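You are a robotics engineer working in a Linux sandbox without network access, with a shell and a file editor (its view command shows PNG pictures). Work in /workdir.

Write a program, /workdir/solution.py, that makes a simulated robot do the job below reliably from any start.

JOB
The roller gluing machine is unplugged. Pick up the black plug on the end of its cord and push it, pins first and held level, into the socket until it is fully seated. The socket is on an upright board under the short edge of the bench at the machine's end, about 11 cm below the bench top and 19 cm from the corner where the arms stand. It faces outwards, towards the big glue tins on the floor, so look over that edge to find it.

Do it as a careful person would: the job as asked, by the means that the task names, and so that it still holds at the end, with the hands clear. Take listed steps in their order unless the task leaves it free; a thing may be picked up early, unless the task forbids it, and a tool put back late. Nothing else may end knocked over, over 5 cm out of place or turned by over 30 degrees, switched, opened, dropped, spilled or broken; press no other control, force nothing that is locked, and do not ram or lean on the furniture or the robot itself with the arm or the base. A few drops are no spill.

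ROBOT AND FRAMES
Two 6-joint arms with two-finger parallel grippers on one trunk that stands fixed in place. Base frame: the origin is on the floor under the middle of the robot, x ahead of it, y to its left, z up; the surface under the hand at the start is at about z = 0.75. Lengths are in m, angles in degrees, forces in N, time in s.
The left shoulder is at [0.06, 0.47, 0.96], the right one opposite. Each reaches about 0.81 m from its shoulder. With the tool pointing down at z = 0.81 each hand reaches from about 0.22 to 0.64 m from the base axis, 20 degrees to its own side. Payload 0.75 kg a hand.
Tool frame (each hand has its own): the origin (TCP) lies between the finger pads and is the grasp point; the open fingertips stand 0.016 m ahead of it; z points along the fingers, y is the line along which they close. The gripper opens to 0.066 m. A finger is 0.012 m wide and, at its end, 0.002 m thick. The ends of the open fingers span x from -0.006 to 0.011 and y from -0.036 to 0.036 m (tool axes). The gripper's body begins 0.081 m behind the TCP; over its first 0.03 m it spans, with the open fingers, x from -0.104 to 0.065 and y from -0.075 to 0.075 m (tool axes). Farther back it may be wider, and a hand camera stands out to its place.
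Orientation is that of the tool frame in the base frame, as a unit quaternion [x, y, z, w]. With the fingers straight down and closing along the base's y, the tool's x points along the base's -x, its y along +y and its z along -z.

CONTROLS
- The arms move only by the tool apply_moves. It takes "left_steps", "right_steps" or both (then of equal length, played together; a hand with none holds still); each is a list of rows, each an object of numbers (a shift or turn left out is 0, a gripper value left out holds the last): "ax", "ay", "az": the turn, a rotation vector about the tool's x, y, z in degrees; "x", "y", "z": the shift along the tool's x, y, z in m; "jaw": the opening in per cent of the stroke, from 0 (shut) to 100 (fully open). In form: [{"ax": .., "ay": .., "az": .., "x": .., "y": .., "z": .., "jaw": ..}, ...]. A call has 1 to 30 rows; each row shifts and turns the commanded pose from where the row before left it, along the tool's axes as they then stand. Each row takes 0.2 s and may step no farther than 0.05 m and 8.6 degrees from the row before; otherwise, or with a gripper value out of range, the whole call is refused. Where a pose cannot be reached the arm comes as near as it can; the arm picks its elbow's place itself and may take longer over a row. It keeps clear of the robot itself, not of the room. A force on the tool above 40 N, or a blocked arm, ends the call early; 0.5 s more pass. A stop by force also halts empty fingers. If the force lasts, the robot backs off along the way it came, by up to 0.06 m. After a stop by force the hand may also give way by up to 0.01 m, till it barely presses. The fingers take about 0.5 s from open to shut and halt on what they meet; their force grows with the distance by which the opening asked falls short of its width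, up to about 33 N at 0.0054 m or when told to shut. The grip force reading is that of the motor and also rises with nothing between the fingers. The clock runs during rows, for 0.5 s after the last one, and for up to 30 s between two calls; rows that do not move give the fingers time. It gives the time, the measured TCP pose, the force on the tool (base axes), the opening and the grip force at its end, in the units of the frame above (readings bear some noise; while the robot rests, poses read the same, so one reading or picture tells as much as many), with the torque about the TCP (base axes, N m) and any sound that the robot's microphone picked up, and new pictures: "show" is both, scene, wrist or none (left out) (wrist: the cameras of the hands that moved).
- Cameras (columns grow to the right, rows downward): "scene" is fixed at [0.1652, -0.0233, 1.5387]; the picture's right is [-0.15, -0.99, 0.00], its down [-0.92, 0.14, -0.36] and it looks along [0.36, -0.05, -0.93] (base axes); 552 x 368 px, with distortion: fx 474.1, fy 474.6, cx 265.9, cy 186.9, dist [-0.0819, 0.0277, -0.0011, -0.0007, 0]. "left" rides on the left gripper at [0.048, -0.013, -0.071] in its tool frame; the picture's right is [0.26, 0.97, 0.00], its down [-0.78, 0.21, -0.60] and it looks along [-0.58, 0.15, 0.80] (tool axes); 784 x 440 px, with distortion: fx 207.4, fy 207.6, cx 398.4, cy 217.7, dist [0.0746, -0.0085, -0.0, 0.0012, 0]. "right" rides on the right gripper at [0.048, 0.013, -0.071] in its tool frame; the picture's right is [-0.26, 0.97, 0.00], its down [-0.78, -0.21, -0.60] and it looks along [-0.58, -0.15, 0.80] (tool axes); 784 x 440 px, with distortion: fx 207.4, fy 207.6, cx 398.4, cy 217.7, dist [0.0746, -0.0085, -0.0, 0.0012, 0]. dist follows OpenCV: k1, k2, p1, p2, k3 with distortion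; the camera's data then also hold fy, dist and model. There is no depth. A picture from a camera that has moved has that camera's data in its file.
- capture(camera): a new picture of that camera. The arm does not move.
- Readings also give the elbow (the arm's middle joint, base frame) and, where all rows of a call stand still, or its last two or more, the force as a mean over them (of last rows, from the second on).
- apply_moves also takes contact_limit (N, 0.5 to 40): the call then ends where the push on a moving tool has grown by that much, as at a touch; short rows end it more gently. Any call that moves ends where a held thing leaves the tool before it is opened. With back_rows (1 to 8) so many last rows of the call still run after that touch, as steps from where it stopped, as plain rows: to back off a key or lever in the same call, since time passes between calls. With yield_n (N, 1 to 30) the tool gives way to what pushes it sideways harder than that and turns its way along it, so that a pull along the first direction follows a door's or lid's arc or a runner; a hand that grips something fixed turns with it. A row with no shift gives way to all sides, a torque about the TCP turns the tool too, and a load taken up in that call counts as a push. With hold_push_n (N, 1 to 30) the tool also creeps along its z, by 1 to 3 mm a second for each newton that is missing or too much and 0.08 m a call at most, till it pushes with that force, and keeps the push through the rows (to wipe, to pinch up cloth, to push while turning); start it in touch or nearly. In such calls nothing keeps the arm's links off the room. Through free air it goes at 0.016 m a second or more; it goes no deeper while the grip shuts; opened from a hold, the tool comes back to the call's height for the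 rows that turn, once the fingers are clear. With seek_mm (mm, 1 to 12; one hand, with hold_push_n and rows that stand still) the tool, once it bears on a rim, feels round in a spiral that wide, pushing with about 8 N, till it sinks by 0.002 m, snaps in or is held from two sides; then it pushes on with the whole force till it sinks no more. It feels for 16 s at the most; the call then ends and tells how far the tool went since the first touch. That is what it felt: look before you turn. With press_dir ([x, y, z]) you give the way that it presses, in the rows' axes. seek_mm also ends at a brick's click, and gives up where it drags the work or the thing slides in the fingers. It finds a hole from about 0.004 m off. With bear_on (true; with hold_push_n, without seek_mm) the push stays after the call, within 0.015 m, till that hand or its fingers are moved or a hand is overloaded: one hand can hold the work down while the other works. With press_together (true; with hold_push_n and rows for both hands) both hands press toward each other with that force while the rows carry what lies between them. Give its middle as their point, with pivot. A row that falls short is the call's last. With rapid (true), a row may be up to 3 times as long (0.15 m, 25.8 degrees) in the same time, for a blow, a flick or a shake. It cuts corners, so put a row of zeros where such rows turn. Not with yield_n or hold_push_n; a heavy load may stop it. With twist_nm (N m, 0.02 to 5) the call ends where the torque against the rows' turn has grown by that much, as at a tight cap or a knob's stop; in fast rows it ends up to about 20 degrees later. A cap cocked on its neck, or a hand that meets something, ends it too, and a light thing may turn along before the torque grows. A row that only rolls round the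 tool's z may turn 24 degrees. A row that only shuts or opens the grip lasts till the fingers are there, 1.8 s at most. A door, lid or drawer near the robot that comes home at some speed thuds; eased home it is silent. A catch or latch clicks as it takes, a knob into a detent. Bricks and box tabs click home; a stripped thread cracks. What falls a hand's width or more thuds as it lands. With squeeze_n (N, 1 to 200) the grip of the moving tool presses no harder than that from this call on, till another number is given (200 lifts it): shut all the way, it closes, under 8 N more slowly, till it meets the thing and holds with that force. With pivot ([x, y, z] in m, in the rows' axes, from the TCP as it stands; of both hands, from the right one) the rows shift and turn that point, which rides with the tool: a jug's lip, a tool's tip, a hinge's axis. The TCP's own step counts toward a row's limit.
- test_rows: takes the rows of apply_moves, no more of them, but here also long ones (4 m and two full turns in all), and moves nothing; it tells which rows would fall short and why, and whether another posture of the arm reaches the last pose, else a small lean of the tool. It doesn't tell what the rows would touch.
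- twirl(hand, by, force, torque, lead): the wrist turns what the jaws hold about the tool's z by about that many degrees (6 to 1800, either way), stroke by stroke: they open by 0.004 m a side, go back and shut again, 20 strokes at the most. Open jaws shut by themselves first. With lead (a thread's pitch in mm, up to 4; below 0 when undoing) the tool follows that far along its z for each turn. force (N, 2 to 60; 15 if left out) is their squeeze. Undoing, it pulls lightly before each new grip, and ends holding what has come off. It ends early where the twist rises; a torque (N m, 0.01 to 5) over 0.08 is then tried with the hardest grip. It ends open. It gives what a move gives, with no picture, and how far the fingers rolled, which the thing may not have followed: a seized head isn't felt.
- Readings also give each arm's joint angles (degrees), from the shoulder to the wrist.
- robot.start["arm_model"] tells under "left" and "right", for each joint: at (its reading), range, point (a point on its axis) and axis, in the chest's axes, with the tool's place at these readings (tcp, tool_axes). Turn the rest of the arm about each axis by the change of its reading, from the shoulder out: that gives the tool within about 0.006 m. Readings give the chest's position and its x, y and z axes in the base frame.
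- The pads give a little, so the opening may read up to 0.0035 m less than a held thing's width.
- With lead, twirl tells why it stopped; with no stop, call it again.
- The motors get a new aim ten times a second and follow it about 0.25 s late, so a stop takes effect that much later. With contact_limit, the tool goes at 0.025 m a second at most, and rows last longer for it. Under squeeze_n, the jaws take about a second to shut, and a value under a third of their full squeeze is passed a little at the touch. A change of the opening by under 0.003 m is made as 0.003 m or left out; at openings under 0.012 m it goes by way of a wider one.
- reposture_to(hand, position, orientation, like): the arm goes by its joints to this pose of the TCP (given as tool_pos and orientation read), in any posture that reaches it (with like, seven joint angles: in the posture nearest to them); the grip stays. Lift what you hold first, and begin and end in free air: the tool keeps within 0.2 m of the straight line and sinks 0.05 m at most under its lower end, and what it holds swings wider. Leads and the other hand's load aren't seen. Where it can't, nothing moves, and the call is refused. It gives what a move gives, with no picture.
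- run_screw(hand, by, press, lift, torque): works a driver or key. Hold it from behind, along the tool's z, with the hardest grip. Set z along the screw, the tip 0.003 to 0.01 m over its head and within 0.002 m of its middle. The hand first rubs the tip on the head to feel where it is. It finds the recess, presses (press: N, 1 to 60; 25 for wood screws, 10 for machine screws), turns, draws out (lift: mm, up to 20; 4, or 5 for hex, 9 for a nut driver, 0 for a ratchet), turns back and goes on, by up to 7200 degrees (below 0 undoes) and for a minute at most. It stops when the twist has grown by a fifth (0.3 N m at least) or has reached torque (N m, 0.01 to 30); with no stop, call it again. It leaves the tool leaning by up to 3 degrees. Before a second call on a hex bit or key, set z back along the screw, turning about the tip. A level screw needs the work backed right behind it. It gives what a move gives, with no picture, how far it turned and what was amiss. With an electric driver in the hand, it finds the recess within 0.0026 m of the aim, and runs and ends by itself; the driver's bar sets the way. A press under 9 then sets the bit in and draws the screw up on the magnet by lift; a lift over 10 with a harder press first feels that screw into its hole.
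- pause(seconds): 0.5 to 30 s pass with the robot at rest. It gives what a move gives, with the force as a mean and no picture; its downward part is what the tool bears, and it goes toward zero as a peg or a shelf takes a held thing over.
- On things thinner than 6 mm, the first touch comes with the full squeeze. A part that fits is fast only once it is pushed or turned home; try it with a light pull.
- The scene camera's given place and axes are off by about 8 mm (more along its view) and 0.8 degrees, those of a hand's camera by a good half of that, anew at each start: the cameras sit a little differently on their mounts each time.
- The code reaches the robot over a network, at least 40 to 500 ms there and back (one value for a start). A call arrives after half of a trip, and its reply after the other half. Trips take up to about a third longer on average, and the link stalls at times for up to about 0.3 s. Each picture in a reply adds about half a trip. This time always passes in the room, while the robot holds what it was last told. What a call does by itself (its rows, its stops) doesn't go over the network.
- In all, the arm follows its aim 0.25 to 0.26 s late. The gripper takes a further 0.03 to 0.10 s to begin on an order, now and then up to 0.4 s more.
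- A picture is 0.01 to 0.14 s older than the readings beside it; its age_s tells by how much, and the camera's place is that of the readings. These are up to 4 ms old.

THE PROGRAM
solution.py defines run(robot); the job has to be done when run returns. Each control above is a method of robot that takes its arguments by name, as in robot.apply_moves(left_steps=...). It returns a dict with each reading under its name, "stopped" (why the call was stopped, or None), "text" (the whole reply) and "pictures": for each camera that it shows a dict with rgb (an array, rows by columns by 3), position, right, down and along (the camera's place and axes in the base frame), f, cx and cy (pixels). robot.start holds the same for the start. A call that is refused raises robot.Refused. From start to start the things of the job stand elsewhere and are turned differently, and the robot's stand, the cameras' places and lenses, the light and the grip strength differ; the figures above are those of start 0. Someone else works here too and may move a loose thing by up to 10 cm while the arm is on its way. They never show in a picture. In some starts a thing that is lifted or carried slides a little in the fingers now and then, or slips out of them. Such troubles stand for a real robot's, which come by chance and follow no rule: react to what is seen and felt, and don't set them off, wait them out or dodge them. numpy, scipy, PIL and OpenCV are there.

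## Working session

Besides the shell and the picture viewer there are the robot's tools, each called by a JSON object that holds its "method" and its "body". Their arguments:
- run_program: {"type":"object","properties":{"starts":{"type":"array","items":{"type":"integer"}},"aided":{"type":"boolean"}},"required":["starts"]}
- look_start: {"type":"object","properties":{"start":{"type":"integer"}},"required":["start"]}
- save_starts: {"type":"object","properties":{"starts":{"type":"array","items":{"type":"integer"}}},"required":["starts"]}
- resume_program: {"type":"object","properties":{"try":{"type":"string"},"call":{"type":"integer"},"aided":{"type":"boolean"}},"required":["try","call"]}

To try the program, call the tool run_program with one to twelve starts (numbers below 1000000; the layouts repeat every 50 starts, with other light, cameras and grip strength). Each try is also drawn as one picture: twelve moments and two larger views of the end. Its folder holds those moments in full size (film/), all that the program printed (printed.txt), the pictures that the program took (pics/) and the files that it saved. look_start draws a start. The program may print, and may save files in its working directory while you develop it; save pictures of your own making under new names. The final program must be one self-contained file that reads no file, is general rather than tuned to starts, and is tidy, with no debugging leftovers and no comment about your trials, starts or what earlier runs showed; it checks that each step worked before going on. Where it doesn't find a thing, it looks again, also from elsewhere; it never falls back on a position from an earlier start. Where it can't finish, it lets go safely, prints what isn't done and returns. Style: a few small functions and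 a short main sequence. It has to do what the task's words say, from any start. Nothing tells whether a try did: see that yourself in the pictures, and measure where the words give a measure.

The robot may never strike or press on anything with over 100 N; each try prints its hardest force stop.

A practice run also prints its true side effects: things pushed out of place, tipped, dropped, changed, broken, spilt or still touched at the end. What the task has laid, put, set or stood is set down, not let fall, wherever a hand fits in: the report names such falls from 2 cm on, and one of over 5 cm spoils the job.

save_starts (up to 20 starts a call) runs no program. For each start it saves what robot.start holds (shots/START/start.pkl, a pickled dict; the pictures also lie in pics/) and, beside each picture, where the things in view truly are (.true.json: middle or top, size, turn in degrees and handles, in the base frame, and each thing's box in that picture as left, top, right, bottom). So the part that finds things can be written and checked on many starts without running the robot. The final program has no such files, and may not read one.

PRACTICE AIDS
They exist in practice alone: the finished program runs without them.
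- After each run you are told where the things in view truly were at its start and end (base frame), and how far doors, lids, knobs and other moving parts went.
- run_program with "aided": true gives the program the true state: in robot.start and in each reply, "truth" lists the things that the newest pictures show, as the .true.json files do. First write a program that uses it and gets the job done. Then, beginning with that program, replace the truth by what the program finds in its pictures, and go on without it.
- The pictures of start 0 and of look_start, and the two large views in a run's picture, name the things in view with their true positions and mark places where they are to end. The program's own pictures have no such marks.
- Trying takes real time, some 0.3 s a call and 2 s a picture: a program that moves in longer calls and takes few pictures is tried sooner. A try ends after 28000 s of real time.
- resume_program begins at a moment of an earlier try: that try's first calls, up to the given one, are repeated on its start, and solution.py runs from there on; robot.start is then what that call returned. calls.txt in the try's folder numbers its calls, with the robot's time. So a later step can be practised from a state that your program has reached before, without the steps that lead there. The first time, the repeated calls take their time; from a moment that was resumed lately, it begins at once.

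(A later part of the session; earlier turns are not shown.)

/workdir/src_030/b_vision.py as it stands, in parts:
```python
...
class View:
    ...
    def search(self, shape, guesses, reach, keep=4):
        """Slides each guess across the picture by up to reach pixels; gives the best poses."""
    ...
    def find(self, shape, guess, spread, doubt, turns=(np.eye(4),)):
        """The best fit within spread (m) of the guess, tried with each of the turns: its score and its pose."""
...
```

```bash
cd /workdir && sed -n '1,/TROUBLE/p' runs/031_start29/debug.txt | sed 's/fetch_and_start>//; s/go>reach>lead_to//' | cut -c1-210 | head -70; cat > dev/takes.py <<'EOF'
import sys,re,glob,numpy as np
for n in sys.argv[1:]:
  for d in sorted(glob.glob(f'runs/{n}_start*')):
    try: L=open(d+'/debug.txt').read().split('\n')
    except: continue
    for i,l in enumerate(L):
        if l.startswith('grip '): g=re.findall(r'\[(.*?)\]',l); z=np.array(g[1].split(),float)
        if 'pick_up>follow plug' in l: seen=re.search(r'\] \[(.*?)\] d',l).group(1); tr=l[l.find('] y')+2:]
        if 'pick_up>take>grip' in l:
            W=[re.search(r' w(\d+\.\d)',x).group(1) for x in L[i:i+8] if ' right p' in x and 'pick_up' in x]
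            F=re.search(r'F\[(.*?)\]',l).group(1)
            print(d[5:].ljust(12),'z',z,'seen',seen.ljust(20),tr.ljust(14),'w',*W,'LOST' if W[-1]=='0.0' else '')
EOF
python dev/takes.py 025 026 027 028 029 030 031
```

```text
  c1 reach>lead_to right p[ 330.8 -452.4 1010.2] q[  3.6 -17.5 117.9   0.2  76.8   3.8] lag[ 0.  -0.8  0.6 -0.2 -0.5  0.2] w66.0 F[13.2  2.1  6.2] 
  c2 find_socket> left p[448.4 167.8 744.9] q[15.6 57.1 94.  87.3 69.4 66. ] lag[-0.6  0.8 -0.1 -0.3 -0.8  0.5] w66.0 F[ 3.1 -0.2  4.5] {'jaw': 100}
c3 t8 #0 find_socket>look tips 0.70 at [446.1 162.7 741.4] [  95.7   33.1 -113.1] d [-1.8  1.   6.4 -0.  -0.   0.1] (0.2s) 
c3 t8 #1 find_socket>best socket 0.88 at [554.6 -33.2 647.3] [154.8 -89.  151.1] d [-0.9 -0.6  0.7 -0.9 -3.7  0.4] (0.1s) 
c3 t8 #2 find_socket>best socket 0.89 at [554.5 -32.8 647.6] [157.1 -88.9 153.3] d [ 1.9  5.1 -9.2 -1.  -3.8  0.5] (0.1s) 
c3 t8 #3 find_socket>best socket 0.88 at [554.7 -34.2 646.7] [141.2 -89.3 137.5] d [-2.1 -6.7 10.4 -0.6 -3.7  0.5] (0.1s) 
c4 t8 #4 find_plug>plug_on_bench plug 0.68 at [ 560.2 -252.1  777. ] [116.   -4.1  -1.2] d [ -0.3  -1.3   2.   -1.4  -5.  116. ] (0.1s) T[ 557. -243.  771.] y115.0 t9
  c5 find_plug> right p[ 506.2 -307.5  886.8] q[ 16.2  19.  100.9  13.2  43.2 -37. ] lag[ 0.4  0.9 -1.3  0.3  0.1  0. ] w66.0 F[-16.1  -5.    1.4] {'jaw': 100}
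c6 t13 #5 find_plug>look tips 0.66 at [ 504.7 -305.4  883.4] [ 44.9  -0.5 160.1] d [ 1.6  3.   2.7  0.1  0.  -0.1] (0.2s) 
c6 t13 #6 find_plug>plug_on_bench plug 0.76 at [ 559.3 -237.6  772.6] [115.1   6.8   1.2] d [13.4 -5.2 -5.1 10.9  2.4 -0.9] (0.1s) T[ 557. -243.  771.] y115.0 t9
grip [0.  9.4 9.4] [ 0.  -0.5 -0.9] [25.4 38.4 91.3 -2.5 27.2  1.9] [ 26.6  43.4  73.2  33.8  61.4 -94.5] True
  c7 pick_up>reach>lead_to right p[ 573.4 -233.1  896. ] q[25.1 26.6 91.5 -1.9 27.4  0.7] lag[ 0.6  0.5 -0.6 -0.6 -0.5  1.2] w66.0 F[-15.9  -8.4   2.3] 
  c8 pick_up> right p[ 551.1 -240.8  833.7] q[25.6 32.6 90.3 -2.7 34.1  1.9] lag[ 0.2  0.6 -0.4  0.7 -0.2 -0.5] w66.0 F[-17.   -9.9   1.9] {'stride': 0.02}
c9 t18 #7 pick_up>look tips 0.66 at [ 542.9 -238.2  838.3] [ 25.8  -2.1 157.2] d [ 4.1  5.5 -7.3  0.3  0.2 -0.7] (0.2s) 
c9 t18 #8 pick_up>follow plug 0.85 at [ 570.5 -236.3  765.8] [115.1   7.9   0.8] d [ -3.5 -11.4  -5.6   1.1  -0.3   0. ] (0.2s) T[ 557. -243.  771.] y115.0 t9
  c10 pick_up> right p[ 562.1 -240.8  796.4] q[24.9 38.7 87.  -1.6 32.4  0.8] lag[-0.1  0.7 -0.5  0.2 -0.7 -0.3] w66.0 F[-16.2  -6.    4.3] {'stride': 0.02}
c11 t21 #9 pick_up>look tips 0.65 at [ 560.5 -238.2  793. ] [ 25.   -1.  158.1] d [1.9 2.9 2.7 0.2 0.1 0. ] (0.2s) 
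c11 t21 #10 pick_up>follow plug 0.83 at [ 569.9 -235.5  765.4] [115.3   8.2   0.5] d [ 1.   0.1 -0.4  0.3 -0.3  0.2] (0.1s) T[ 557. -243.  771.] y115.0 t9
  c12 pick_up> right p[ 562.9 -239.9  774.2] q[24.7 41.5 86.6 -0.7 30.3 -0. ] lag[-0.   0.4 -0.4  0.2 -0.5 -0.2] w66.0 F[-16.5  -6.9   4.6] {'stride': 0.015}
  c13 pick_up> right p[ 565.9 -236.7  776.6] q[24.9 41.6 86.3 -0.7 29.6 -0.2] lag[ 0.2 -1.8 -0.1  0.1  0.2 -0. ] w66.0 F[ 9.2  3.2 -6.7] {'stride': 0.015}
  c14 pick_up> right p[ 563.4 -238.1  775.5] q[24.9 41.6 86.2 -0.8 30.7 -0.1] lag[ 0.2 -2.   1.   0.2 -0.4 -0.1] w66.0 F[12.3  5.2 -6.1] {'stride': 0.015}
  c15 pick_up>take>grip right p[ 562.2 -237.9  774.7] q[25.1 41.5 86.4 -1.3 30.5  0.5] lag[ 0.  -2.   0.7  0.7 -0.2 -0.7] w34.9 F[14.7  6.5 -2.9] {'jaw': 0, 'rest': 2}
  c16 pick_up> right p[ 562.9 -238.   813.1] q[25.1 37.4 85.6 -1.3 35.6  0.4] lag[ 0.  -2.4 -0.1  0.1 -0.4 -0.1] w34.9 F[ -2.7  -1.7 -10.8] {'stride': 0.015}
  c17 pick_up>reach>lead_to right p[ 508.5 -138.3  886.7] q[ 26.7  37.2  73.4  32.9  60.7 -93.8] lag[ 0.1 -2.2 -0.4  1.   0.4 -0.7] w34.9 F[-3.1 -2.5 -9.6] {'stride': 0.02}
  c18 pick_up>reach>lead_to right p[ 498.3 -144.5  829.8] q[ 26.4  43.4  73.   33.2  61.7 -94.3] lag[ 0.   0.6 -0.1  0.7 -0.3 -0.2] w34.9 F[-14.8  -5.5   3. ] {'stride': 0.02}
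  c19 hand_over> left p[511.8 -35.3 870.2] q[ 34.9  70.3  24.4  56.   70.4 145.3] lag[ 0.1 -0.4  1.1 -0.1 -0.1 -0.4] w66.0 F[-12.1   8.6   2.5] {'stride': 0.04, 'jaw': 100}
c20 t38 #11 hand_over>look tips 0.79 at [508.4 -39.6 866.6] [ 106.8   38.2 -134.6] d [-1.8  1.2  6.1  0.1 -0.   0. ] (0.2s) 
c20 t38 #12 hand_over>plug_on_offer plug 0.52 at [ 510.  -142.4  851.6] [-169.8   -3.9   -3.4] d [-11.9  10.6  31.1  -4.6  -3.3  -4.8] (1.4s) T[ 502. -151.  826.] y-166.0 t1
c20 t38 #13 hand_over>plug_on_offer>follow plug 0.51 at [ 509.5 -143.1  850.9] [-165.9   -1.1   -0.7] d [-11.2  11.1  30.5  -1.6  -0.7  -1. ] (0.3s) T[ 502. -151.  826.] y-166.0 t1
c20 t38 #14 hand_over>plug_on_offer>follow plug 0.52 at [ 509.7 -143.2  851.1] [-169.2   -3.6   -4. ] d [-11.4  11.3  30.6  -4.3  -4.   -4.1] (4.1s) T[ 502. -151.  826.] y-166.0 t1
  c21 hand_over> left p[517.9 -69.  881.3] q[ 38.1  69.9  23.8  54.5  60.7 149.4] lag[ 0.1 -2.5  0.6  0.  -0.7 -0.4] w66.0 F[ 22.4 -16.9  -7.3] {'stride': 0.0225, 'jaw': 100}
c22 t47 #15 hand_over>plug_on_offer plug 0.54 at [ 507.2 -147.4  847.2] [-165.5   -1.    -3.2] d [ 3.2  3.7 -3.7  0.1 -2.5  0.4] (0.2s) T[ 502. -151.  826.] y-166.0 t1
c22 t47 #16 hand_over>plug_on_offer>follow plug 0.54 at [ 507.4 -147.   847.4] [-165.4   -1.2   -2.6] d [ 2.9  3.4 -3.5 -0.1 -1.9  0.5] (0.1s) T[ 502. -151.  826.] y-166.0 t1
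c22 t47 #17 hand_over>plug_on_offer>follow plug 0.54 at [ 507.3 -147.   847.4] [-166.    -1.5   -3.5] d [ 3.   3.4 -3.5 -0.4 -2.8 -0. ] (1.0s) T[ 502. -151.  826.] y-166.0 t1
  c23 hand_over> left p[510.  -92.5 867.2] q[ 40.7  70.   27.1  56.2  53.2 148.6] lag[ 0.1 -0.2  1.4  0.3 -0.6 -0.4] w30.0 F[ 5.3 -3.3  4.2] {'stride': 0.01, 'jaw': 45}
c24 t52 #18 hand_over>plug_on_offer plug 0.58 at [ 507.8 -146.5  845.4] [-162.6    1.3   -1.3] d [-0.6 -0.3 -1.9  2.6  1.2  2.7] (0.1s) T[ 502. -151.  826.] y-166.0 t1
c24 t52 #19 hand_over>plug_on_offer>follow plug 0.57 at [ 508.3 -145.9  846. ] [-164.1   -0.8   -1.8] d [-1.2 -0.8 -1.4  0.5  0.8  1.4] (0.1s) T[ 502. -151.  826.] y-166.0 t1
c24 t52 #20 hand_over>plug_on_offer>follow plug 0.56 at [ 508.3 -145.7  846.2] [-164.4   -1.1   -2.6] d [-1.3 -1.  -1.2  0.1 -0.   1. ] (0.8s) T[ 502. -151.  826.] y-166.0 t1
  c25 hand_over> left p[ 500.1 -105.2  847.5] q[ 42.6  70.1  30.3  56.9  48.3 147.7] lag[ 0.1 -0.4  0.2 -0.1 -0.5 -0. ] w30.0 F[-5.1  5.2  1.5] {'stride': 0.01}
  c26 hand_over> left p[ 501.5 -107.6  858.5] q[ 42.7  70.5  27.8  55.8  49.4 149.2] lag[ 0.  -2.9  2.7  1.  -1.  -1.5] w30.0 F[-8.1  6.1 -3.1] {'stride': 0.01}
  c27 hand_over> left p[ 503.5 -108.   861.4] q[ 42.7  70.2  27.9  55.7  48.8 149. ] lag[ 0.  -3.1  2.5  1.1 -1.  -1.4] w30.0 F[ 18.6 -15.5  -6.6] {'stride': 0.01}
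  c28 hand_over> left p[ 503.5 -108.   861.4] q[ 42.7  69.9  28.4  55.9  48.5 148.7] lag[ 0.  -2.9  2.1  0.9 -0.8 -1.1] w30.0 F[ 19.4 -15.5  -6.1] {'stride': 0.01}
  c29 hand_over> left p[ 506.8 -104.6  857.5] q[ 42.3  70.2  28.3  55.7  48.6 149.2] lag[-0.2 -3.2  2.4  1.2 -0.9 -1.6] w30.0 F[ 19.6 -16.2  -8. ] {'stride': 0.01}
c30 t60 #21 hand_over>plug_on_offer plug 0.58 at [ 508.1 -146.7  844.2] [-161.1    2.4   -0.2] d [ 0.3  0.8 -1.7  3.2  1.6  2.9] (0.1s) T[ 502. -151.  826.] y-166.0 t1
c30 t60 #22 hand_over>plug_on_offer>follow plug 0.57 at [ 508.8 -146.2  844.9] [-163.7   -1.2   -2.4] d [-0.4  0.5 -1.1 -0.4 -0.7  0.4] (0.1s) T[ 502. -151.  826.] y-166.0 t1
c30 t60 #23 hand_over>plug_on_offer>follow plug 0.58 at [ 508.9 -145.7  845.1] [-162.     0.5    1. ] d [-0.7  0.  -0.9  1.3  2.8  2. ] (0.8s) T[ 502. -151.  826.] y-166.0 t1
   boot [ 5.4  0.7 -7.  10.3 16.   0.7]
  c31 hand_over> left p[ 504.7 -106.   855.1] q[ 42.5  70.1  29.2  56.5  48.  149.1] lag[ 0.2 -3.   1.8  0.5 -0.7 -0.8] w30.0 F[ 26.6 -21.9  -8.6] {'stride': 0.01}
  c32 hand_over> left p[ 503.  -106.6  854.9] q[ 42.7  69.8  29.9  56.6  47.8 149. ] lag[ 0.1 -2.8  1.1  0.4 -0.5 -0.7] w30.0 F[ 27.3 -22.9  -8.5] {'stride': 0.01}
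  c33 hand_over> left p[ 500.8 -106.3  848.7] q[ 42.8  69.7  30.9  56.6  47.3 148.6] lag[-0.   0.2  0.1  0.3  0.2 -0.3] w30.0 F[-21.6  18.8   5. ] {'stride': 0.01}
  c34 hand_over> left p[ 501.6 -104.4  849.4] q[ 42.5  70.3  29.6  56.6  48.7 148.9] lag[-0.2 -0.4  1.2  0.4 -0.5 -0.6] w30.0 F[-23.2  19.1   5.5] {'stride': 0.01}
  c35 hand_over> left p[ 504.4 -108.1  857.6] q[ 42.7  70.5  28.   55.9  48.2 149.7] lag[ 0.1 -3.3  2.6  1.1 -0.9 -1.5] w30.0 F[ 20.4 -16.3  -7.6] {'stride': 0.01}
c36 t69 #24 hand_over>plug_on_offer plug 0.59 at [ 507.6 -147.4  843.8] [-161.3    3.4    0.4] d [ 1.5  0.8 -1.2  4.6  2.8  2.3] (0.1s) T[ 502. -151.  826.] y-166.0 t1
c36 t69 #25 hand_over>plug_on_offer>follow plug 0.59 at [ 508.5 -146.5  844.9] [-165.1   -1.9   -2.5] d [ 0.4  0.2 -0.  -0.8  0.  -1.4] (0.1s) T[ 502. -151.  826.] y-166.0 t1
c36 t69 #26 hand_over>plug_on_offer>follow plug 0.60 at [ 508.7 -145.9  844.9] [-162.     0.9    1.4] d [ 0.1 -0.3 -0.   2.1  3.9  1.7] (0.8s) T[ 502. -151.  826.] y-166.0 t1
   boot [ 5.1  3.5 -3.3 10.4 17.7 -0.2]
  c37 hand_over> left p[ 505.  -108.2  858.8] q[ 42.7  70.3  28.1  55.7  48.  149.8] lag[ 0.1 -3.7  2.7  0.6 -1.  -1.5] w30.0 F[-1.9  2.1 -6. ] {'stride': 0.01}
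  c38 hand_over> left p[ 505.  -108.3  860.8] q[ 42.7  70.1  28.3  55.8  48.  149.5] lag[ 0.1 -3.5  2.4  0.6 -1.  -1.1] w30.0 F[ 26.5 -22.3  -9.4] {'stride': 0.01}
  c39 hand_over> left p[ 505.  -108.3  860.8] q[ 42.7  70.1  28.3  55.8  48.  149.5] lag[ 0.1 -3.5  2.4  0.6 -1.  -1.1] w30.0 F[ 25.9 -22.1  -8.8] {'stride': 0.01}
  c40 hand_over> left p[ 505.  -108.3  860.8] q[ 42.7  70.1  28.3  55.8  48.  149.5] lag[ 0.1 -3.5  2.4  0.6 -1.  -1.1] w30.0 F[ 26.3 -22.1  -8.9] {'stride': 0.01}
  c41 hand_over> left p[ 505.  -108.3  860.8] q[ 42.7  70.1  28.3  55.8  48.  149.5] lag[ 0.1 -3.5  2.4  0.6 -1.  -1.1] w30.0 F[ 26.2 -21.9  -9.3] {'stride': 0.01}
c42 t76 #27 hand_over>plug_on_offer plug 0.61 at [ 507.2 -147.7  843.5] [-162.1    3.3   -0.2] d [ 1.5  0.9 -1.4  5.3  2.3  2.9] (0.1s) T[ 502. -151.  826.] y-166.0 t1
c42 t76 #28 hand_over>plug_on_offer>follow plug 0.59 at [ 507.5 -147.8  844. ] [-165.4   -1.3   -2.2] d [ 1.2  1.  -0.9  0.7  0.2 -0.3] (0.1s) T[ 502. -151.  826.] y-166.0 t1
c42 t76 #29 hand_over>plug_on_offer>follow plug 0.61 at [ 507.1 -147.8  843.2] [-159.9    5.4    1.5] d [ 1.6  0.9 -1.8  7.4  4.1  5.2] (0.9s) T[ 502. -151.  826.] y-166.0 t1
   boot [ 7.6  5.2 -7.  11.  17.6 -0.3]
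  c43 hand_over> left p[ 504.6 -109.3  859.3] q[ 42.9  70.   28.8  56.2  47.4 148.2] lag[ 0.1 -3.5  2.3  0.6 -0.9 -0.9] w30.0 F[ 26.4 -21.4  -9.6] {'stride': 0.01}
  c44 hand_over> left p[ 502.4 -108.8  858.8] q[ 42.9  69.4  30.1  56.7  47.3 147.4] lag[ 0.1 -2.8  1.   0.2  0.1 -0.2] w30.0 F[ 21.1 -18.3  -9.1] {'stride': 0.01}
  c45 hand_over> left p[ 499.  -108.1  849.8] q[ 43.   70.1  30.1  56.7  47.9 147.8] lag[ 0.  -0.1  1.1  0.1 -0.3 -0.5] w30.0 F[-8.9  8.1  5.5] {'stride': 0.01}
  c46 hand_over> left p[ 503.5 -108.2  849.4] q[ 42.9  70.7  28.9  55.9  47.3 148.5] lag[-0.3 -0.8  2.2  0.9 -0.8 -1.3] w30.2 F[ 2.3 -1.6  4.1] {'stride': 0.01}
  c47 hand_over> left p[ 502.5 -107.2  857.1] q[ 42.7  69.7  29.5  56.3  48.1 148.2] lag[-0.1 -3.2  1.6  0.6 -0.8 -0.9] w30.0 F[ 20.4 -18.3  -8.7] {'stride': 0.01}
025_start10  z [ 0.  -0.3 -0.9] seen  9.3 27.8  1.        y14.0 t27      w 35.2 35.2 35.0 
025_start13  z [ 0.  -0.3 -0.9] seen -164.6   -1.5   -0.2 y-163.0 t1     w 35.0 35.0 35.0 
025_start2   z [ 0.1 -0.3 -0.9] seen 88.5 -2.5 -2.8       y89.0 t0       w 36.5 36.5 36.6 
025_start3   z [-0.3  0.7 -0.7] seen -54.5 -47.   -3.2    y-55.0 t45     w 36.5 36.5 36.3 
025_start3   z [-0.3  0.5 -0.8] seen -89.4 -45.5  -3.4    y-89.0 t45     w 37.3 37.3 37.3 
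025_start3   z [-0.1  0.5 -0.9] seen -89.6 -43.5  -1.     y-90.0 t45     w 37.1 37.0 37.0 
025_start3   z [-0.3  0.5 -0.8] seen -87.1 -45.8  -3.     y-87.0 t45     w 37.0 37.0 36.6 
025_start3   z [-0.1  0.7 -0.7] seen -85.6 -45.9  -0.     y-86.0 t45     w 36.9 36.9 36.9 
025_start3   z [ 0.   0.7 -0.7] seen -102.5  -42.5  -15.9 y-93.0 t43     w 35.0 35.0 35.1 
025_start7   z [ 0.  -0.3 -0.9] seen 158.3   8.6  -1.5    y151.0 t5      w 35.2 35.2 35.2 
025_start8   z [-0.1  0.7 -0.7] seen -55.3 -45.5 -10.5    y-54.0 t45     w 36.3 36.3 36.3 
025_start8   z [-0.1  0.7 -0.7] seen -70.3 -44.4  -3.8    y-71.0 t45     w 37.0 37.0 37.0 
025_start8   z [ 0.   0.7 -0.7] seen -62.7 -44.6 -12.     y-60.0 t45     w 35.0 35.0 35.0 
025_start8   z [-0.3  0.7 -0.7] seen -70.1 -43.8 -11.1    y-69.0 t45     w 36.6 36.6 35.6 
025_start8   z [-0.1  0.5 -0.9] seen -100.5  -39.9   -1.2 y-103.0 t45    w 37.0 37.0 37.0 
025_start8   z [ 0.   0.7 -0.7] seen -69.2 -43.8  -8.2    y-69.0 t45     w 35.0 35.0 35.0 
026_start11  z [ 0.  -0.5 -0.9] seen 67.  22.9  0.2       y68.0 t25      w 35.0 35.0 35.0 
026_start14  z [ 0.  -0.3 -0.9] seen 94.3 -3.4  0.7       y91.0 t0       w 35.1 35.1 35.1 
026_start15  z [ 0.  -0.3 -0.9] seen  7.6 26.   1.5       y8.0 t27       w 34.9 34.9 35.3 
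026_start2   z [ 0.1 -0.3 -0.9] seen 88.7 -3.1 -2.4       y89.0 t0       w 36.2 36.2 36.2 
026_start7   z [ 0.  -0.3 -0.9] seen 158.5  10.1   1.     y151.0 t5      w 35.2 35.2 35.2 
027_start23  z [ 0.  -0.7 -0.7] seen 49.3 23.9 -1.2       y46.0 t28      w 35.0 35.0 35.0 
027_start3   z [-0.3  0.7 -0.7] seen -54.5 -47.2  -3.1    y-55.0 t45     w 36.5 36.5 37.4 
027_start3   z [-0.1  0.  -1. ] seen -12.9   9.7   3.8    y-14.0 t23     w 35.5 35.5 35.1 
027_start6   z [ 0.  -0.3 -0.9] seen 103.4  -0.7   4.     y101.0 t0      w 35.1 35.1 35.1 
027_start8   z [-0.1  0.7 -0.7] seen -54.4 -45.4  -9.6    y-54.0 t45     w 36.6 36.6 36.6 
027_start8   z [ 0.1 -0.7 -0.7] seen 122.1  45.4  10.3    y-57.0 t45     w 36.3 36.3 35.6 
027_start8   z [ 0.1 -0.2 -1. ] seen -40.3  20.9  17.9    y-39.0 t37     w 38.0 37.6 37.0 
028_start23  z [ 0.  -0.7 -0.7] seen 49.8 23.6 -2.        y46.0 t28      w 35.0 0.0 LOST
028_start23  z [ 0.  -0.7 -0.7] seen 52.  23.8 -0.4       y50.0 t28      w 35.0 35.0 35.0 35.0 
028_start3   z [-0.3  0.7 -0.7] seen -54.2 -47.1  -2.9    y-55.0 t45     w 36.3 36.3 36.3 36.3 
028_start3   z [-0.3 -0.2 -0.9] seen -55.3  -2.6   0.1    y-59.0 t6      w 39.2 40.3 0.0 LOST
028_start3   z [-0.1  0.7 -0.7] seen -61.4 -47.1  -3.1    y-62.0 t45     w 36.5 36.5 36.2 36.2 
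028_start3   z [-0.3 -0.2 -0.9] seen -53.8  -2.1   0.9    y-57.0 t5      w 37.6 37.5 36.6 36.6 
028_start53  z [-0.3  0.7 -0.7] seen -54.7 -46.5  -3.1    y-55.0 t45     w 37.0 37.0 37.0 37.0 
028_start53  z [-0.3  0.7 -0.7] seen -58.8 -46.9  -3.8    y-58.0 t45     w 36.3 36.3 36.3 36.3 
028_start53  z [-0.3 -0.2 -0.9] seen -54.6   2.4   1.6    y-58.0 t6      w 39.6 39.6 39.6 39.6 
028_start58  z [-0.1  0.7 -0.7] seen -54.8 -44.9  -9.8    y-54.0 t45     w 36.8 35.5 35.5 35.2 
028_start58  z [ 0.  -0.3 -0.9] seen -41.8  22.9  31.9    y-33.0 t47     w 35.2 35.2 35.2 35.2 
028_start8   z [-0.3  0.7 -0.7] seen -55.7 -45.9 -10.7    y-54.0 t45     w 37.0 36.6 35.3 35.3 
028_start8   z [ 0.3 -0.3 -0.9] seen -42.2  24.7  33.     y-33.0 t47     w 38.3 37.6 37.0 37.0 
029_start12  z [ 0.  -0.7 -0.7] seen 113.7  15.6  -1.     y116.0 t14     w 35.1 35.1 35.1 35.1 
029_start16  z [ 0.  -0.3 -0.9] seen 171.5   6.5  -1.9    y170.0 t3      w 35.2 35.2 35.2 35.2 
029_start17  z [ 0.  -0.3 -0.9] seen -170.     2.7   -0.3 y-167.0 t5     w 34.9 34.9 34.9 34.9 
029_start18  z [ 0.1 -0.3 -0.9] seen 51.1  0.4 -0.8       y49.0 t1       w 36.7 36.7 36.9 36.9 36.9 
029_start19  z [ 0.  -0.3 -0.9] seen -97.5   3.8   1.2    y-99.0 t4      w 35.0 0.0 LOST
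029_start19  z [ 0.  -0.3 -0.9] seen -104.6    4.3    1.2 y-106.0 t5     w 35.0 35.0 35.0 35.0 
029_start20  z [-0.1 -0.5 -0.9] seen -86.9  25.6   0.5    y-84.0 t30     w 36.2 36.2 36.2 36.2 
029_start21  z [ 0.  -0.3 -0.9] seen 84.   5.5  0.3       y87.0 t4       w 35.1 35.1 35.1 35.1 
029_start22  z [ 0.  -0.5 -0.9] seen 54.6 27.5  1.6       y57.0 t27      w 35.2 35.2 35.0 35.0 
030_start0   z [ 0.  -0.3 -0.9] seen -10.3  19.9   6.     y-4.0 t21      w 35.1 35.1 34.9 34.9 
030_start0   z [ 0.  -0.3 -0.9] seen 176.9  17.8  17.3    y-172.0 t30    w 35.6 35.6 35.6 35.3 
030_start27  z [-0.1 -0.3 -0.9] seen 65.8 26.3 -0.6       y64.0 t27      w 36.0 35.9 36.0 36.0 
030_start29  z [ 0.  -0.5 -0.9] seen 115.8   8.8   1.1    y115.0 t9      w 35.1 35.1 35.1 35.1 
030_start9   z [ 0.  0. -1.] seen -85.2   4.5  -2.7    y-85.0 t6      w 35.4 35.4 35.4 35.4 
031_start0   z [ 0.  -0.3 -0.9] seen -10.3  20.    5.9    y-4.0 t21      w 35.1 36.4 0.0 LOST
031_start0   z [ 0.  -0.3 -0.9] seen  0.2 20.6  5.7       y7.0 t21       w 34.9 0.0 LOST
031_start0   z [ 0.  -0.3 -0.9] seen  2.5 20.5  5.9       y9.0 t21       w 34.9 34.9 36.9 36.9 
031_start24  z [ 0.2 -0.3 -0.9] seen 96.3 -0.1 -0.        y95.0 t2       w 37.2 0.0 LOST
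031_start24  z [ 0.2 -0.3 -0.9] seen 97.9  1.4  0.2       y96.0 t4       w 37.2 37.2 37.2 36.5 
031_start25  z [ 0.  -0.3 -0.9] seen 101.4   2.8   0.7    y102.0 t0      w 35.0 35.0 35.0 35.0 
031_start26  z [-0.2  0.  -1. ] seen -152.9    5.7    1.1 y-157.0 t7     w 37.7 37.5 37.5 37.5 
031_start27  z [-0.1 -0.3 -0.9] seen 65.7 26.3 -0.6       y64.0 t27      w 36.1 36.1 36.1 36.1 
031_start29  z [ 0.  -0.5 -0.9] seen 115.3   8.2   0.5    y115.0 t9      w 34.9 34.9 34.9 34.9 
031_start29  z [ 0.  -0.3 -0.9] seen 124.3  -7.6  -1.9    y123.0 t11     w 35.2 35.2 35.1 35.1 
031_start59  z [-0.1 -0.2 -1. ] seen -84.7   3.   -0.4    y-85.0 t6      w 36.1 36.1 36.1 36.1 
031_start9   z [ 0.  0. -1.] seen -85.1   4.8  -2.3    y-85.0 t6      w 35.4 35.4 35.4 35.4 
031_start9   z [ 0.  -0.7 -0.7] seen -149.5   26.    37.  y-131.0 t47    w 35.1 35.1 35.1 35.1 
```

```bash
cd /workdir && cat src/a_geometry.py && cat src/b_vision.py
```

```text
import itertools

import cv2
import numpy as np
from scipy.optimize import least_squares
from scipy.spatial.transform import Rotation

MM = 0.001


# ---------------------------------------------------------------- poses (4 x 4 matrices)

def pose(axes=np.eye(3), origin=(0, 0, 0)):
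    return np.vstack([np.column_stack([axes, origin]), [0, 0, 0, 1]])


def shift(x=0, y=0, z=0):
    return pose(origin=(x, y, z))


def turn(x=0, y=0, z=0):
    return pose(Rotation.from_rotvec((x, y, z), degrees=True).as_matrix())


def aim(z, x):
    """The turn whose z axis is z and whose x axis is nearest to x."""
    z, y = unit(z), unit(np.cross(z, x))
    return pose(np.column_stack([np.cross(y, z), y, z]))


def unit(v):
    return np.asarray(v) / (np.linalg.norm(v, axis=-1, keepdims=True) + 1e-12)


def inv(a):
    return np.linalg.inv(a)


def carry(a, points):
    return np.asarray(points) @ a[:3, :3].T + a[:3, 3]


def between(a, b):
    """The shift and the turn (degrees) that lead from a to b, in a's axes."""
    d = inv(a) @ b
    return np.r_[d[:3, 3], Rotation.from_matrix(d[:3, :3]).as_rotvec(degrees=True)]


def moved(a, by):
    return a @ shift(*by[:3]) @ turn(*by[3:])


def heading(a):
    return np.degrees(np.arctan2(a[1, 0], a[0, 0]))


# ---------------------------------------------------------------- shapes (convex parts, as points)

def rounded(corners, radius):
    k = np.arange(150) + 0.5
    z, angle = 1 - k / 75, 2.39996 * k
    ball = np.column_stack([np.sqrt(1 - z * z) * np.cos(angle), np.sqrt(1 - z * z) * np.sin(angle), z])
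    return (np.array(corners, float)[:, None] + radius * ball).reshape(-1, 3) * MM


def block(x, y, z, radius):
    return rounded(list(itertools.product(*[(a + radius, b - radius) for a, b in (x, y, z)])), radius)


def ring(centre, radius, axis):
    angle = np.linspace(0, 2 * np.pi, 24, endpoint=False)
    circle = radius * np.column_stack([np.cos(angle), np.sin(angle), 0 * angle])
    return (np.roll(circle, axis + 1, 1) + centre) * MM


def fingers(width, front, back):
    """The two wedges of a gripper between two depths (mm) along the tool's z."""
    tip, root = np.array([-2.2, 7.9, 0.35, 2.0]), np.array([-17.7, 17.6, 4.35, 20.4])
    cuts = [(tip + (root - tip) * (16 - z) / 46, z) for z in (front, back)]
    return [np.array([(x, side * (width / 2 / MM + y), z) for cut, z in cuts for x in cut[:2] for y in cut[2:]]) * MM
            for side in (1, -1)]


def finger_shape(width, back):
    """The fingers' outline from their tips to a depth (mm) along the tool's z."""
    return [(part, 1) for part in fingers(width, 16, back)] + [(part, None) for part in fingers(width, back + 1, -60)]


# A shape lists its parts with a weight for their outlines: above 0 for a dark part, below 0 for a bright one,
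# None for a part that only hides others.
# The plug's origin is the middle of its body, its pins point along -z and its cord along -y.
# The socket's origin is the middle of its face, and its z points out of the face.
BODY = block((-18, 18), (-20, 20), (-12, 12), 6)
BOOT = np.vstack([ring((0, y, 0), 5.5, 1) for y in (-18, -35.5)])
PINS = [rounded([(x, 0, -12), (x, 0, -28.7)], 2.3) for x in (-9.5, 9.5)]
PLUG = [(BODY, 1), (BOOT, 1)]
SOCKET = [(block((-42, 42), (-42, 42), (-9.5, 0), 3), -0.5)] + [(ring((x, 0, 0.4), 2.65, 2), 3) for x in (-9.5, 9.5)]
PIN_TIPS = shift(z=-0.031)
HAND = block((-110, 75), (-85, 85), (-230, 20), 5)
HAND_CORNERS = np.array([(x, side * y, z) for side in (1, -1) for x, y, z in
                         ((22, 75, -81), (-22, 75, -81), (65, 25, -67), (-104, 25, -95))]) * MM
BENCH = 0.75


# ---------------------------------------------------------------- seeing

GLARE = 0.35        # pixels by which the bright side of an edge spreads over the dark one


def best(fits):
    return max(fits, key=lambda fit: fit[0], default=(0, None))


class View:
    """A picture, the camera that took it, and the fitting of outlines to its edges."""

    def __init__(self, picture, place=None):
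        axes = np.column_stack([picture[k] for k in ("right", "down", "along")])
        self.place = pose(axes, picture["position"]) if place is None else place
        self.lens = np.array([[picture["f"], 0, picture["cx"]], [0, picture["fy"], picture["cy"]], [0, 0, 1]])
        self.dist = np.array(picture["dist"], float)
        self.rgb = np.asarray(picture["rgb"], np.float32)
        self.grey = self.rgb @ np.float32([0.45, 0.45, 0.1])
        self.level = cv2.GaussianBlur(self.grey, (0, 0), 5) + 15
        self.size = np.array(self.grey.shape[::-1])
        self.hidden = np.zeros(self.grey.shape, np.uint8)

    def pixels(self, points):
        p = carry(inv(self.place), points)
        xy = p[:, :2] / np.maximum(p[:, 2:], 0.2 * np.linalg.norm(p, axis=1, keepdims=True))
        r2 = np.minimum((xy * xy).sum(1, keepdims=True), 4)
        xy = xy * (1 + self.dist[0] * r2 + self.dist[1] * r2 * r2) + r2 * self.dist[3:1:-1] \
            + 2 * xy * (xy @ self.dist[3:1:-1])[:, None]
        return xy * self.lens.diagonal()[:2] + self.lens[:2, 2]

    def rays(self, pixels):
        xy = cv2.undistortPoints(np.float64(pixels).reshape(-1, 1, 2), self.lens, self.dist)[:, 0]
        return np.column_stack([xy, np.ones(len(xy))]) @ self.place[:3, :3].T

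    def cover(self, parts, margin=0):
        mask = np.zeros(self.grey.shape, np.uint8)
        for part in parts:
            hull = np.int32(np.round(cv2.convexHull(np.float32(self.pixels(part)))))
            cv2.fillConvexPoly(mask, hull, 1)
            if margin:
                cv2.polylines(mask, [hull], True, 1, 2 * margin)
        return mask

    def outline(self, shape, at):
        """Points on the shape's outline (own frame), their outward normals in the picture, and their signs."""
        found, hulls = [], []
        for part, sign in shape:
            uv = self.pixels(carry(at, part))
            k = cv2.convexHull(np.float32(uv), returnPoints=False)[:, 0]
            hulls.append(uv[k])
            if sign is not None:
                k = np.r_[k, k[0]]
                run = np.r_[0, np.cumsum(np.linalg.norm(np.diff(uv[k], axis=0), axis=1))]
                s = np.arange(0, run[-1], 2.0)
                on, ahead, behind = (np.column_stack([np.interp((s + d) % run[-1], run, c)
                                                      for c in np.column_stack([uv[k], part[k]]).T])
                                     for d in (0, 1, -1))
                normal = unit((ahead - behind)[:, 1::-1] * (1, -1))
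                found.append(np.column_stack([on, normal, np.full(len(s), sign), np.full(len(s), len(hulls) - 1)]))
        found = np.vstack(found)
        found = found[np.all((found[:, :2] > 3) & (found[:, :2] < self.size - 4), axis=1)]
        for i, hull in enumerate(hulls):
            sides = unit((np.roll(hull, -1, 0) - hull)[:, ::-1] * (1, -1))
            outside = (found[:, :2] @ sides.T - (hull * sides).sum(1)).max(1) > 1.5
            found = found[outside | (found[:, 8] == i) | (found[:, 7] * (shape[i][1] or 0) < 0)]
        found = found[self.hidden[np.int32(found[:, 1]), np.int32(found[:, 0])] == 0]
        return found[:, 2:5], found[:, 5:7], found[:, 7]

    def slopes(self, blur):
        soft = cv2.GaussianBlur(self.grey, (0, 0), blur)
        return np.dstack(np.gradient(soft)[::-1]) * (blur + 0.7) / self.level[..., None]

    @staticmethod
    def edges(slopes, uv, normal, sign):
        """How strongly the picture brightens outwards (sign 1), darkens (-1) or does either (0) at uv[point, k]."""
        rise = (cv2.remap(slopes, np.float32(uv), None, cv2.INTER_LINEAR) * normal[:, None]).sum(2)
        return rise * np.sign(sign)[:, None]

    def search(self, shape, guesses, reach, keep=4):
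        """Slides each guess across the picture by up to reach pixels; gives the best poses."""
        slopes, ranked = self.slopes(1.8), []
        steps = np.array(list(itertools.product(np.arange(-reach, reach + 1, 2.0), repeat=2)))
        for at in guesses:
            points, normal, sign = (a[::2] for a in self.outline(shape, at))
            if len(points) > 8:
                uv = self.pixels(carry(at, points))[:, None] + steps
                score = np.abs(sign) @ np.tanh(self.edges(slopes, uv, normal, sign) / 0.15) / (np.abs(sign).sum() + 8)
                here = self.pixels([at[:3, 3]])[0]
                rays = unit(self.rays([here, here + steps[score.argmax()]]))
                slide = (rays[1] - rays[0]) * np.linalg.norm(at[:3, 3] - self.place[:3, 3])
                ranked.append((score.max(), shift(*slide) @ at))
        return [at for _, at in sorted(ranked, key=lambda r: -r[0])[:keep]]

    def fit(self, shape, at, prior, doubt, widths=(3, 3, 2, 2, 1.5, 1.5, 1, 1)):
        """Draws the outline on to the edges, held to prior with the doubt (m, degrees); gives a score and the pose."""
        slopes, across = self.slopes(0.7), np.arange(-8, 8.1, 0.25)
        stiffness, tiny = np.diag(1 / np.square(doubt)), np.array([1e-5] * 3 + [1e-2] * 3)
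        for width in widths:
            points, normal, sign = self.outline(shape, at)
            if len(points) < 10:
                return 0, at
            uv = self.pixels(carry(at, points))
            outward = (across - GLARE * np.sign(sign)[:, None])[..., None] * normal[:, None]
            edge = np.maximum(self.edges(slopes, uv[:, None] + outward, normal, sign), 0)
            peak = np.zeros_like(edge)
            peak[:, 1:-1] = np.tanh(edge[:, 1:-1] / 0.12) ** 2 * (edge[:, 1:-1] > edge[:, :-2]) * (edge[:, 1:-1] >= edge[:, 2:])
            jac = np.column_stack([((self.pixels(carry(moved(at, d), points)) - uv) * normal).sum(1)
                                   for d in np.diag(tiny)]) / tiny
            step = np.zeros(6)
            for _ in range(4):
                like = peak * np.exp(-0.5 * ((across - (jac @ step)[:, None]) / width) ** 2)
                like *= np.abs(sign)[:, None] / (like.sum(1, keepdims=True) + 0.25)
                weight = like.sum(1)[:, None] / (4 * width ** 2)
                step = np.linalg.solve(jac.T @ (weight * jac) + stiffness,
                                       jac.T @ (like @ across) / (4 * width ** 2) + stiffness @ between(at, prior))
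            at = moved(at, step)
        agree = (np.sqrt(peak) * np.exp(-0.5 * (across - (jac @ step)[:, None]) ** 2)).max(1)
        return np.abs(sign) @ agree / (np.abs(sign).sum() + 10), at

    def find(self, shape, guess, spread, doubt, turns=(np.eye(4),)):
        """The best fit within spread (m) of the guess, tried with each of the turns: its score and its pose."""
        sight = guess[:3, 3] - self.place[:3, 3]
        far = np.linalg.norm(sight)
        depths = 0.03 * np.arange(-int(spread / far / 0.03), int(spread / far / 0.03) + 1)
        guesses = [shift(*sight * depth) @ guess @ other for depth in depths for other in turns]
        starts = self.search(shape, guesses, 2 * np.ceil(0.6 * spread / far * self.lens[0, 0]), keep=6)
        return best([(0, guess)] + [self.fit(shape, at, at, [spread] * 3 + list(doubt)) for at in starts])

    def from_above(self, low, high, level):
        """A map of the level plane between two corners, 2 mm a pixel: its points and how wood-like each looks."""
        x, y = np.meshgrid(np.arange(low[0], high[0], 2 * MM), np.arange(low[1], high[1], 2 * MM))
        points = np.dstack([x, y, np.full(x.shape, level)])
        uv = np.float32(self.pixels(points.reshape(-1, 3)).reshape(*x.shape, 2))
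        logs = np.log(cv2.GaussianBlur(self.rgb, (0, 0), 0.8) + 12)
        woody = np.minimum(logs[..., 1], np.log(180)) + 2 * (logs[..., 0] - logs[..., 2])
        woody[self.hidden > 0] = np.nan
        return points, cv2.remap(np.float32(woody), uv, None, cv2.INTER_NEAREST, borderValue=np.nan)


def dark_spots(view, corner):
    """Places on the bench where a dark, plug-sized thing has bare wood round it, the likeliest first."""
    points, woody = view.from_above(corner + (-0.08, -0.42), corner + (0.46, 0.08), BENCH + 0.025)

    def round_about(radius):
        angles = np.linspace(0, 2 * np.pi, 24, endpoint=False)
        steps = np.int32(np.round(radius * np.column_stack([np.cos(angles), np.sin(angles)])))
        return np.sort([np.roll(woody, step, (0, 1)) for step in steps], axis=0)

    score = np.nan_to_num(round_about(21)[7] - np.maximum(round_about(6)[20], round_about(2)[20]))
    score[np.isnan(round_about(21)[17] + round_about(12)[23])] = 0
    score = cv2.GaussianBlur(score, (0, 0), 2)
    peaks = (score == cv2.dilate(score, np.ones((31, 31)))) & (score > 0.4)
    peaks[:35], peaks[-35:], peaks[:, :35], peaks[:, -35:] = (False,) * 4
    return points[peaks][np.argsort(-score[peaks])]


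def clutter_round(view, spot):
    """Marks what differs from the bare wood round a spot on the bench."""
    logs = np.log(cv2.medianBlur(np.uint8(view.rgb), 13) + 12.0)
    logs -= np.median(logs[view.cover([spot + ring((0, 0, 0), 60, 2)]) > 0], axis=0)
    differs = (np.abs(logs).max(2) > 0.5) | (np.ptp(logs, axis=2) > 0.14)
    differs[view.cover([spot + ring((0, 0, 0), 40, 2)]) > 0] = False
    return cv2.dilate(np.uint8(differs), np.ones((21, 21)))
```

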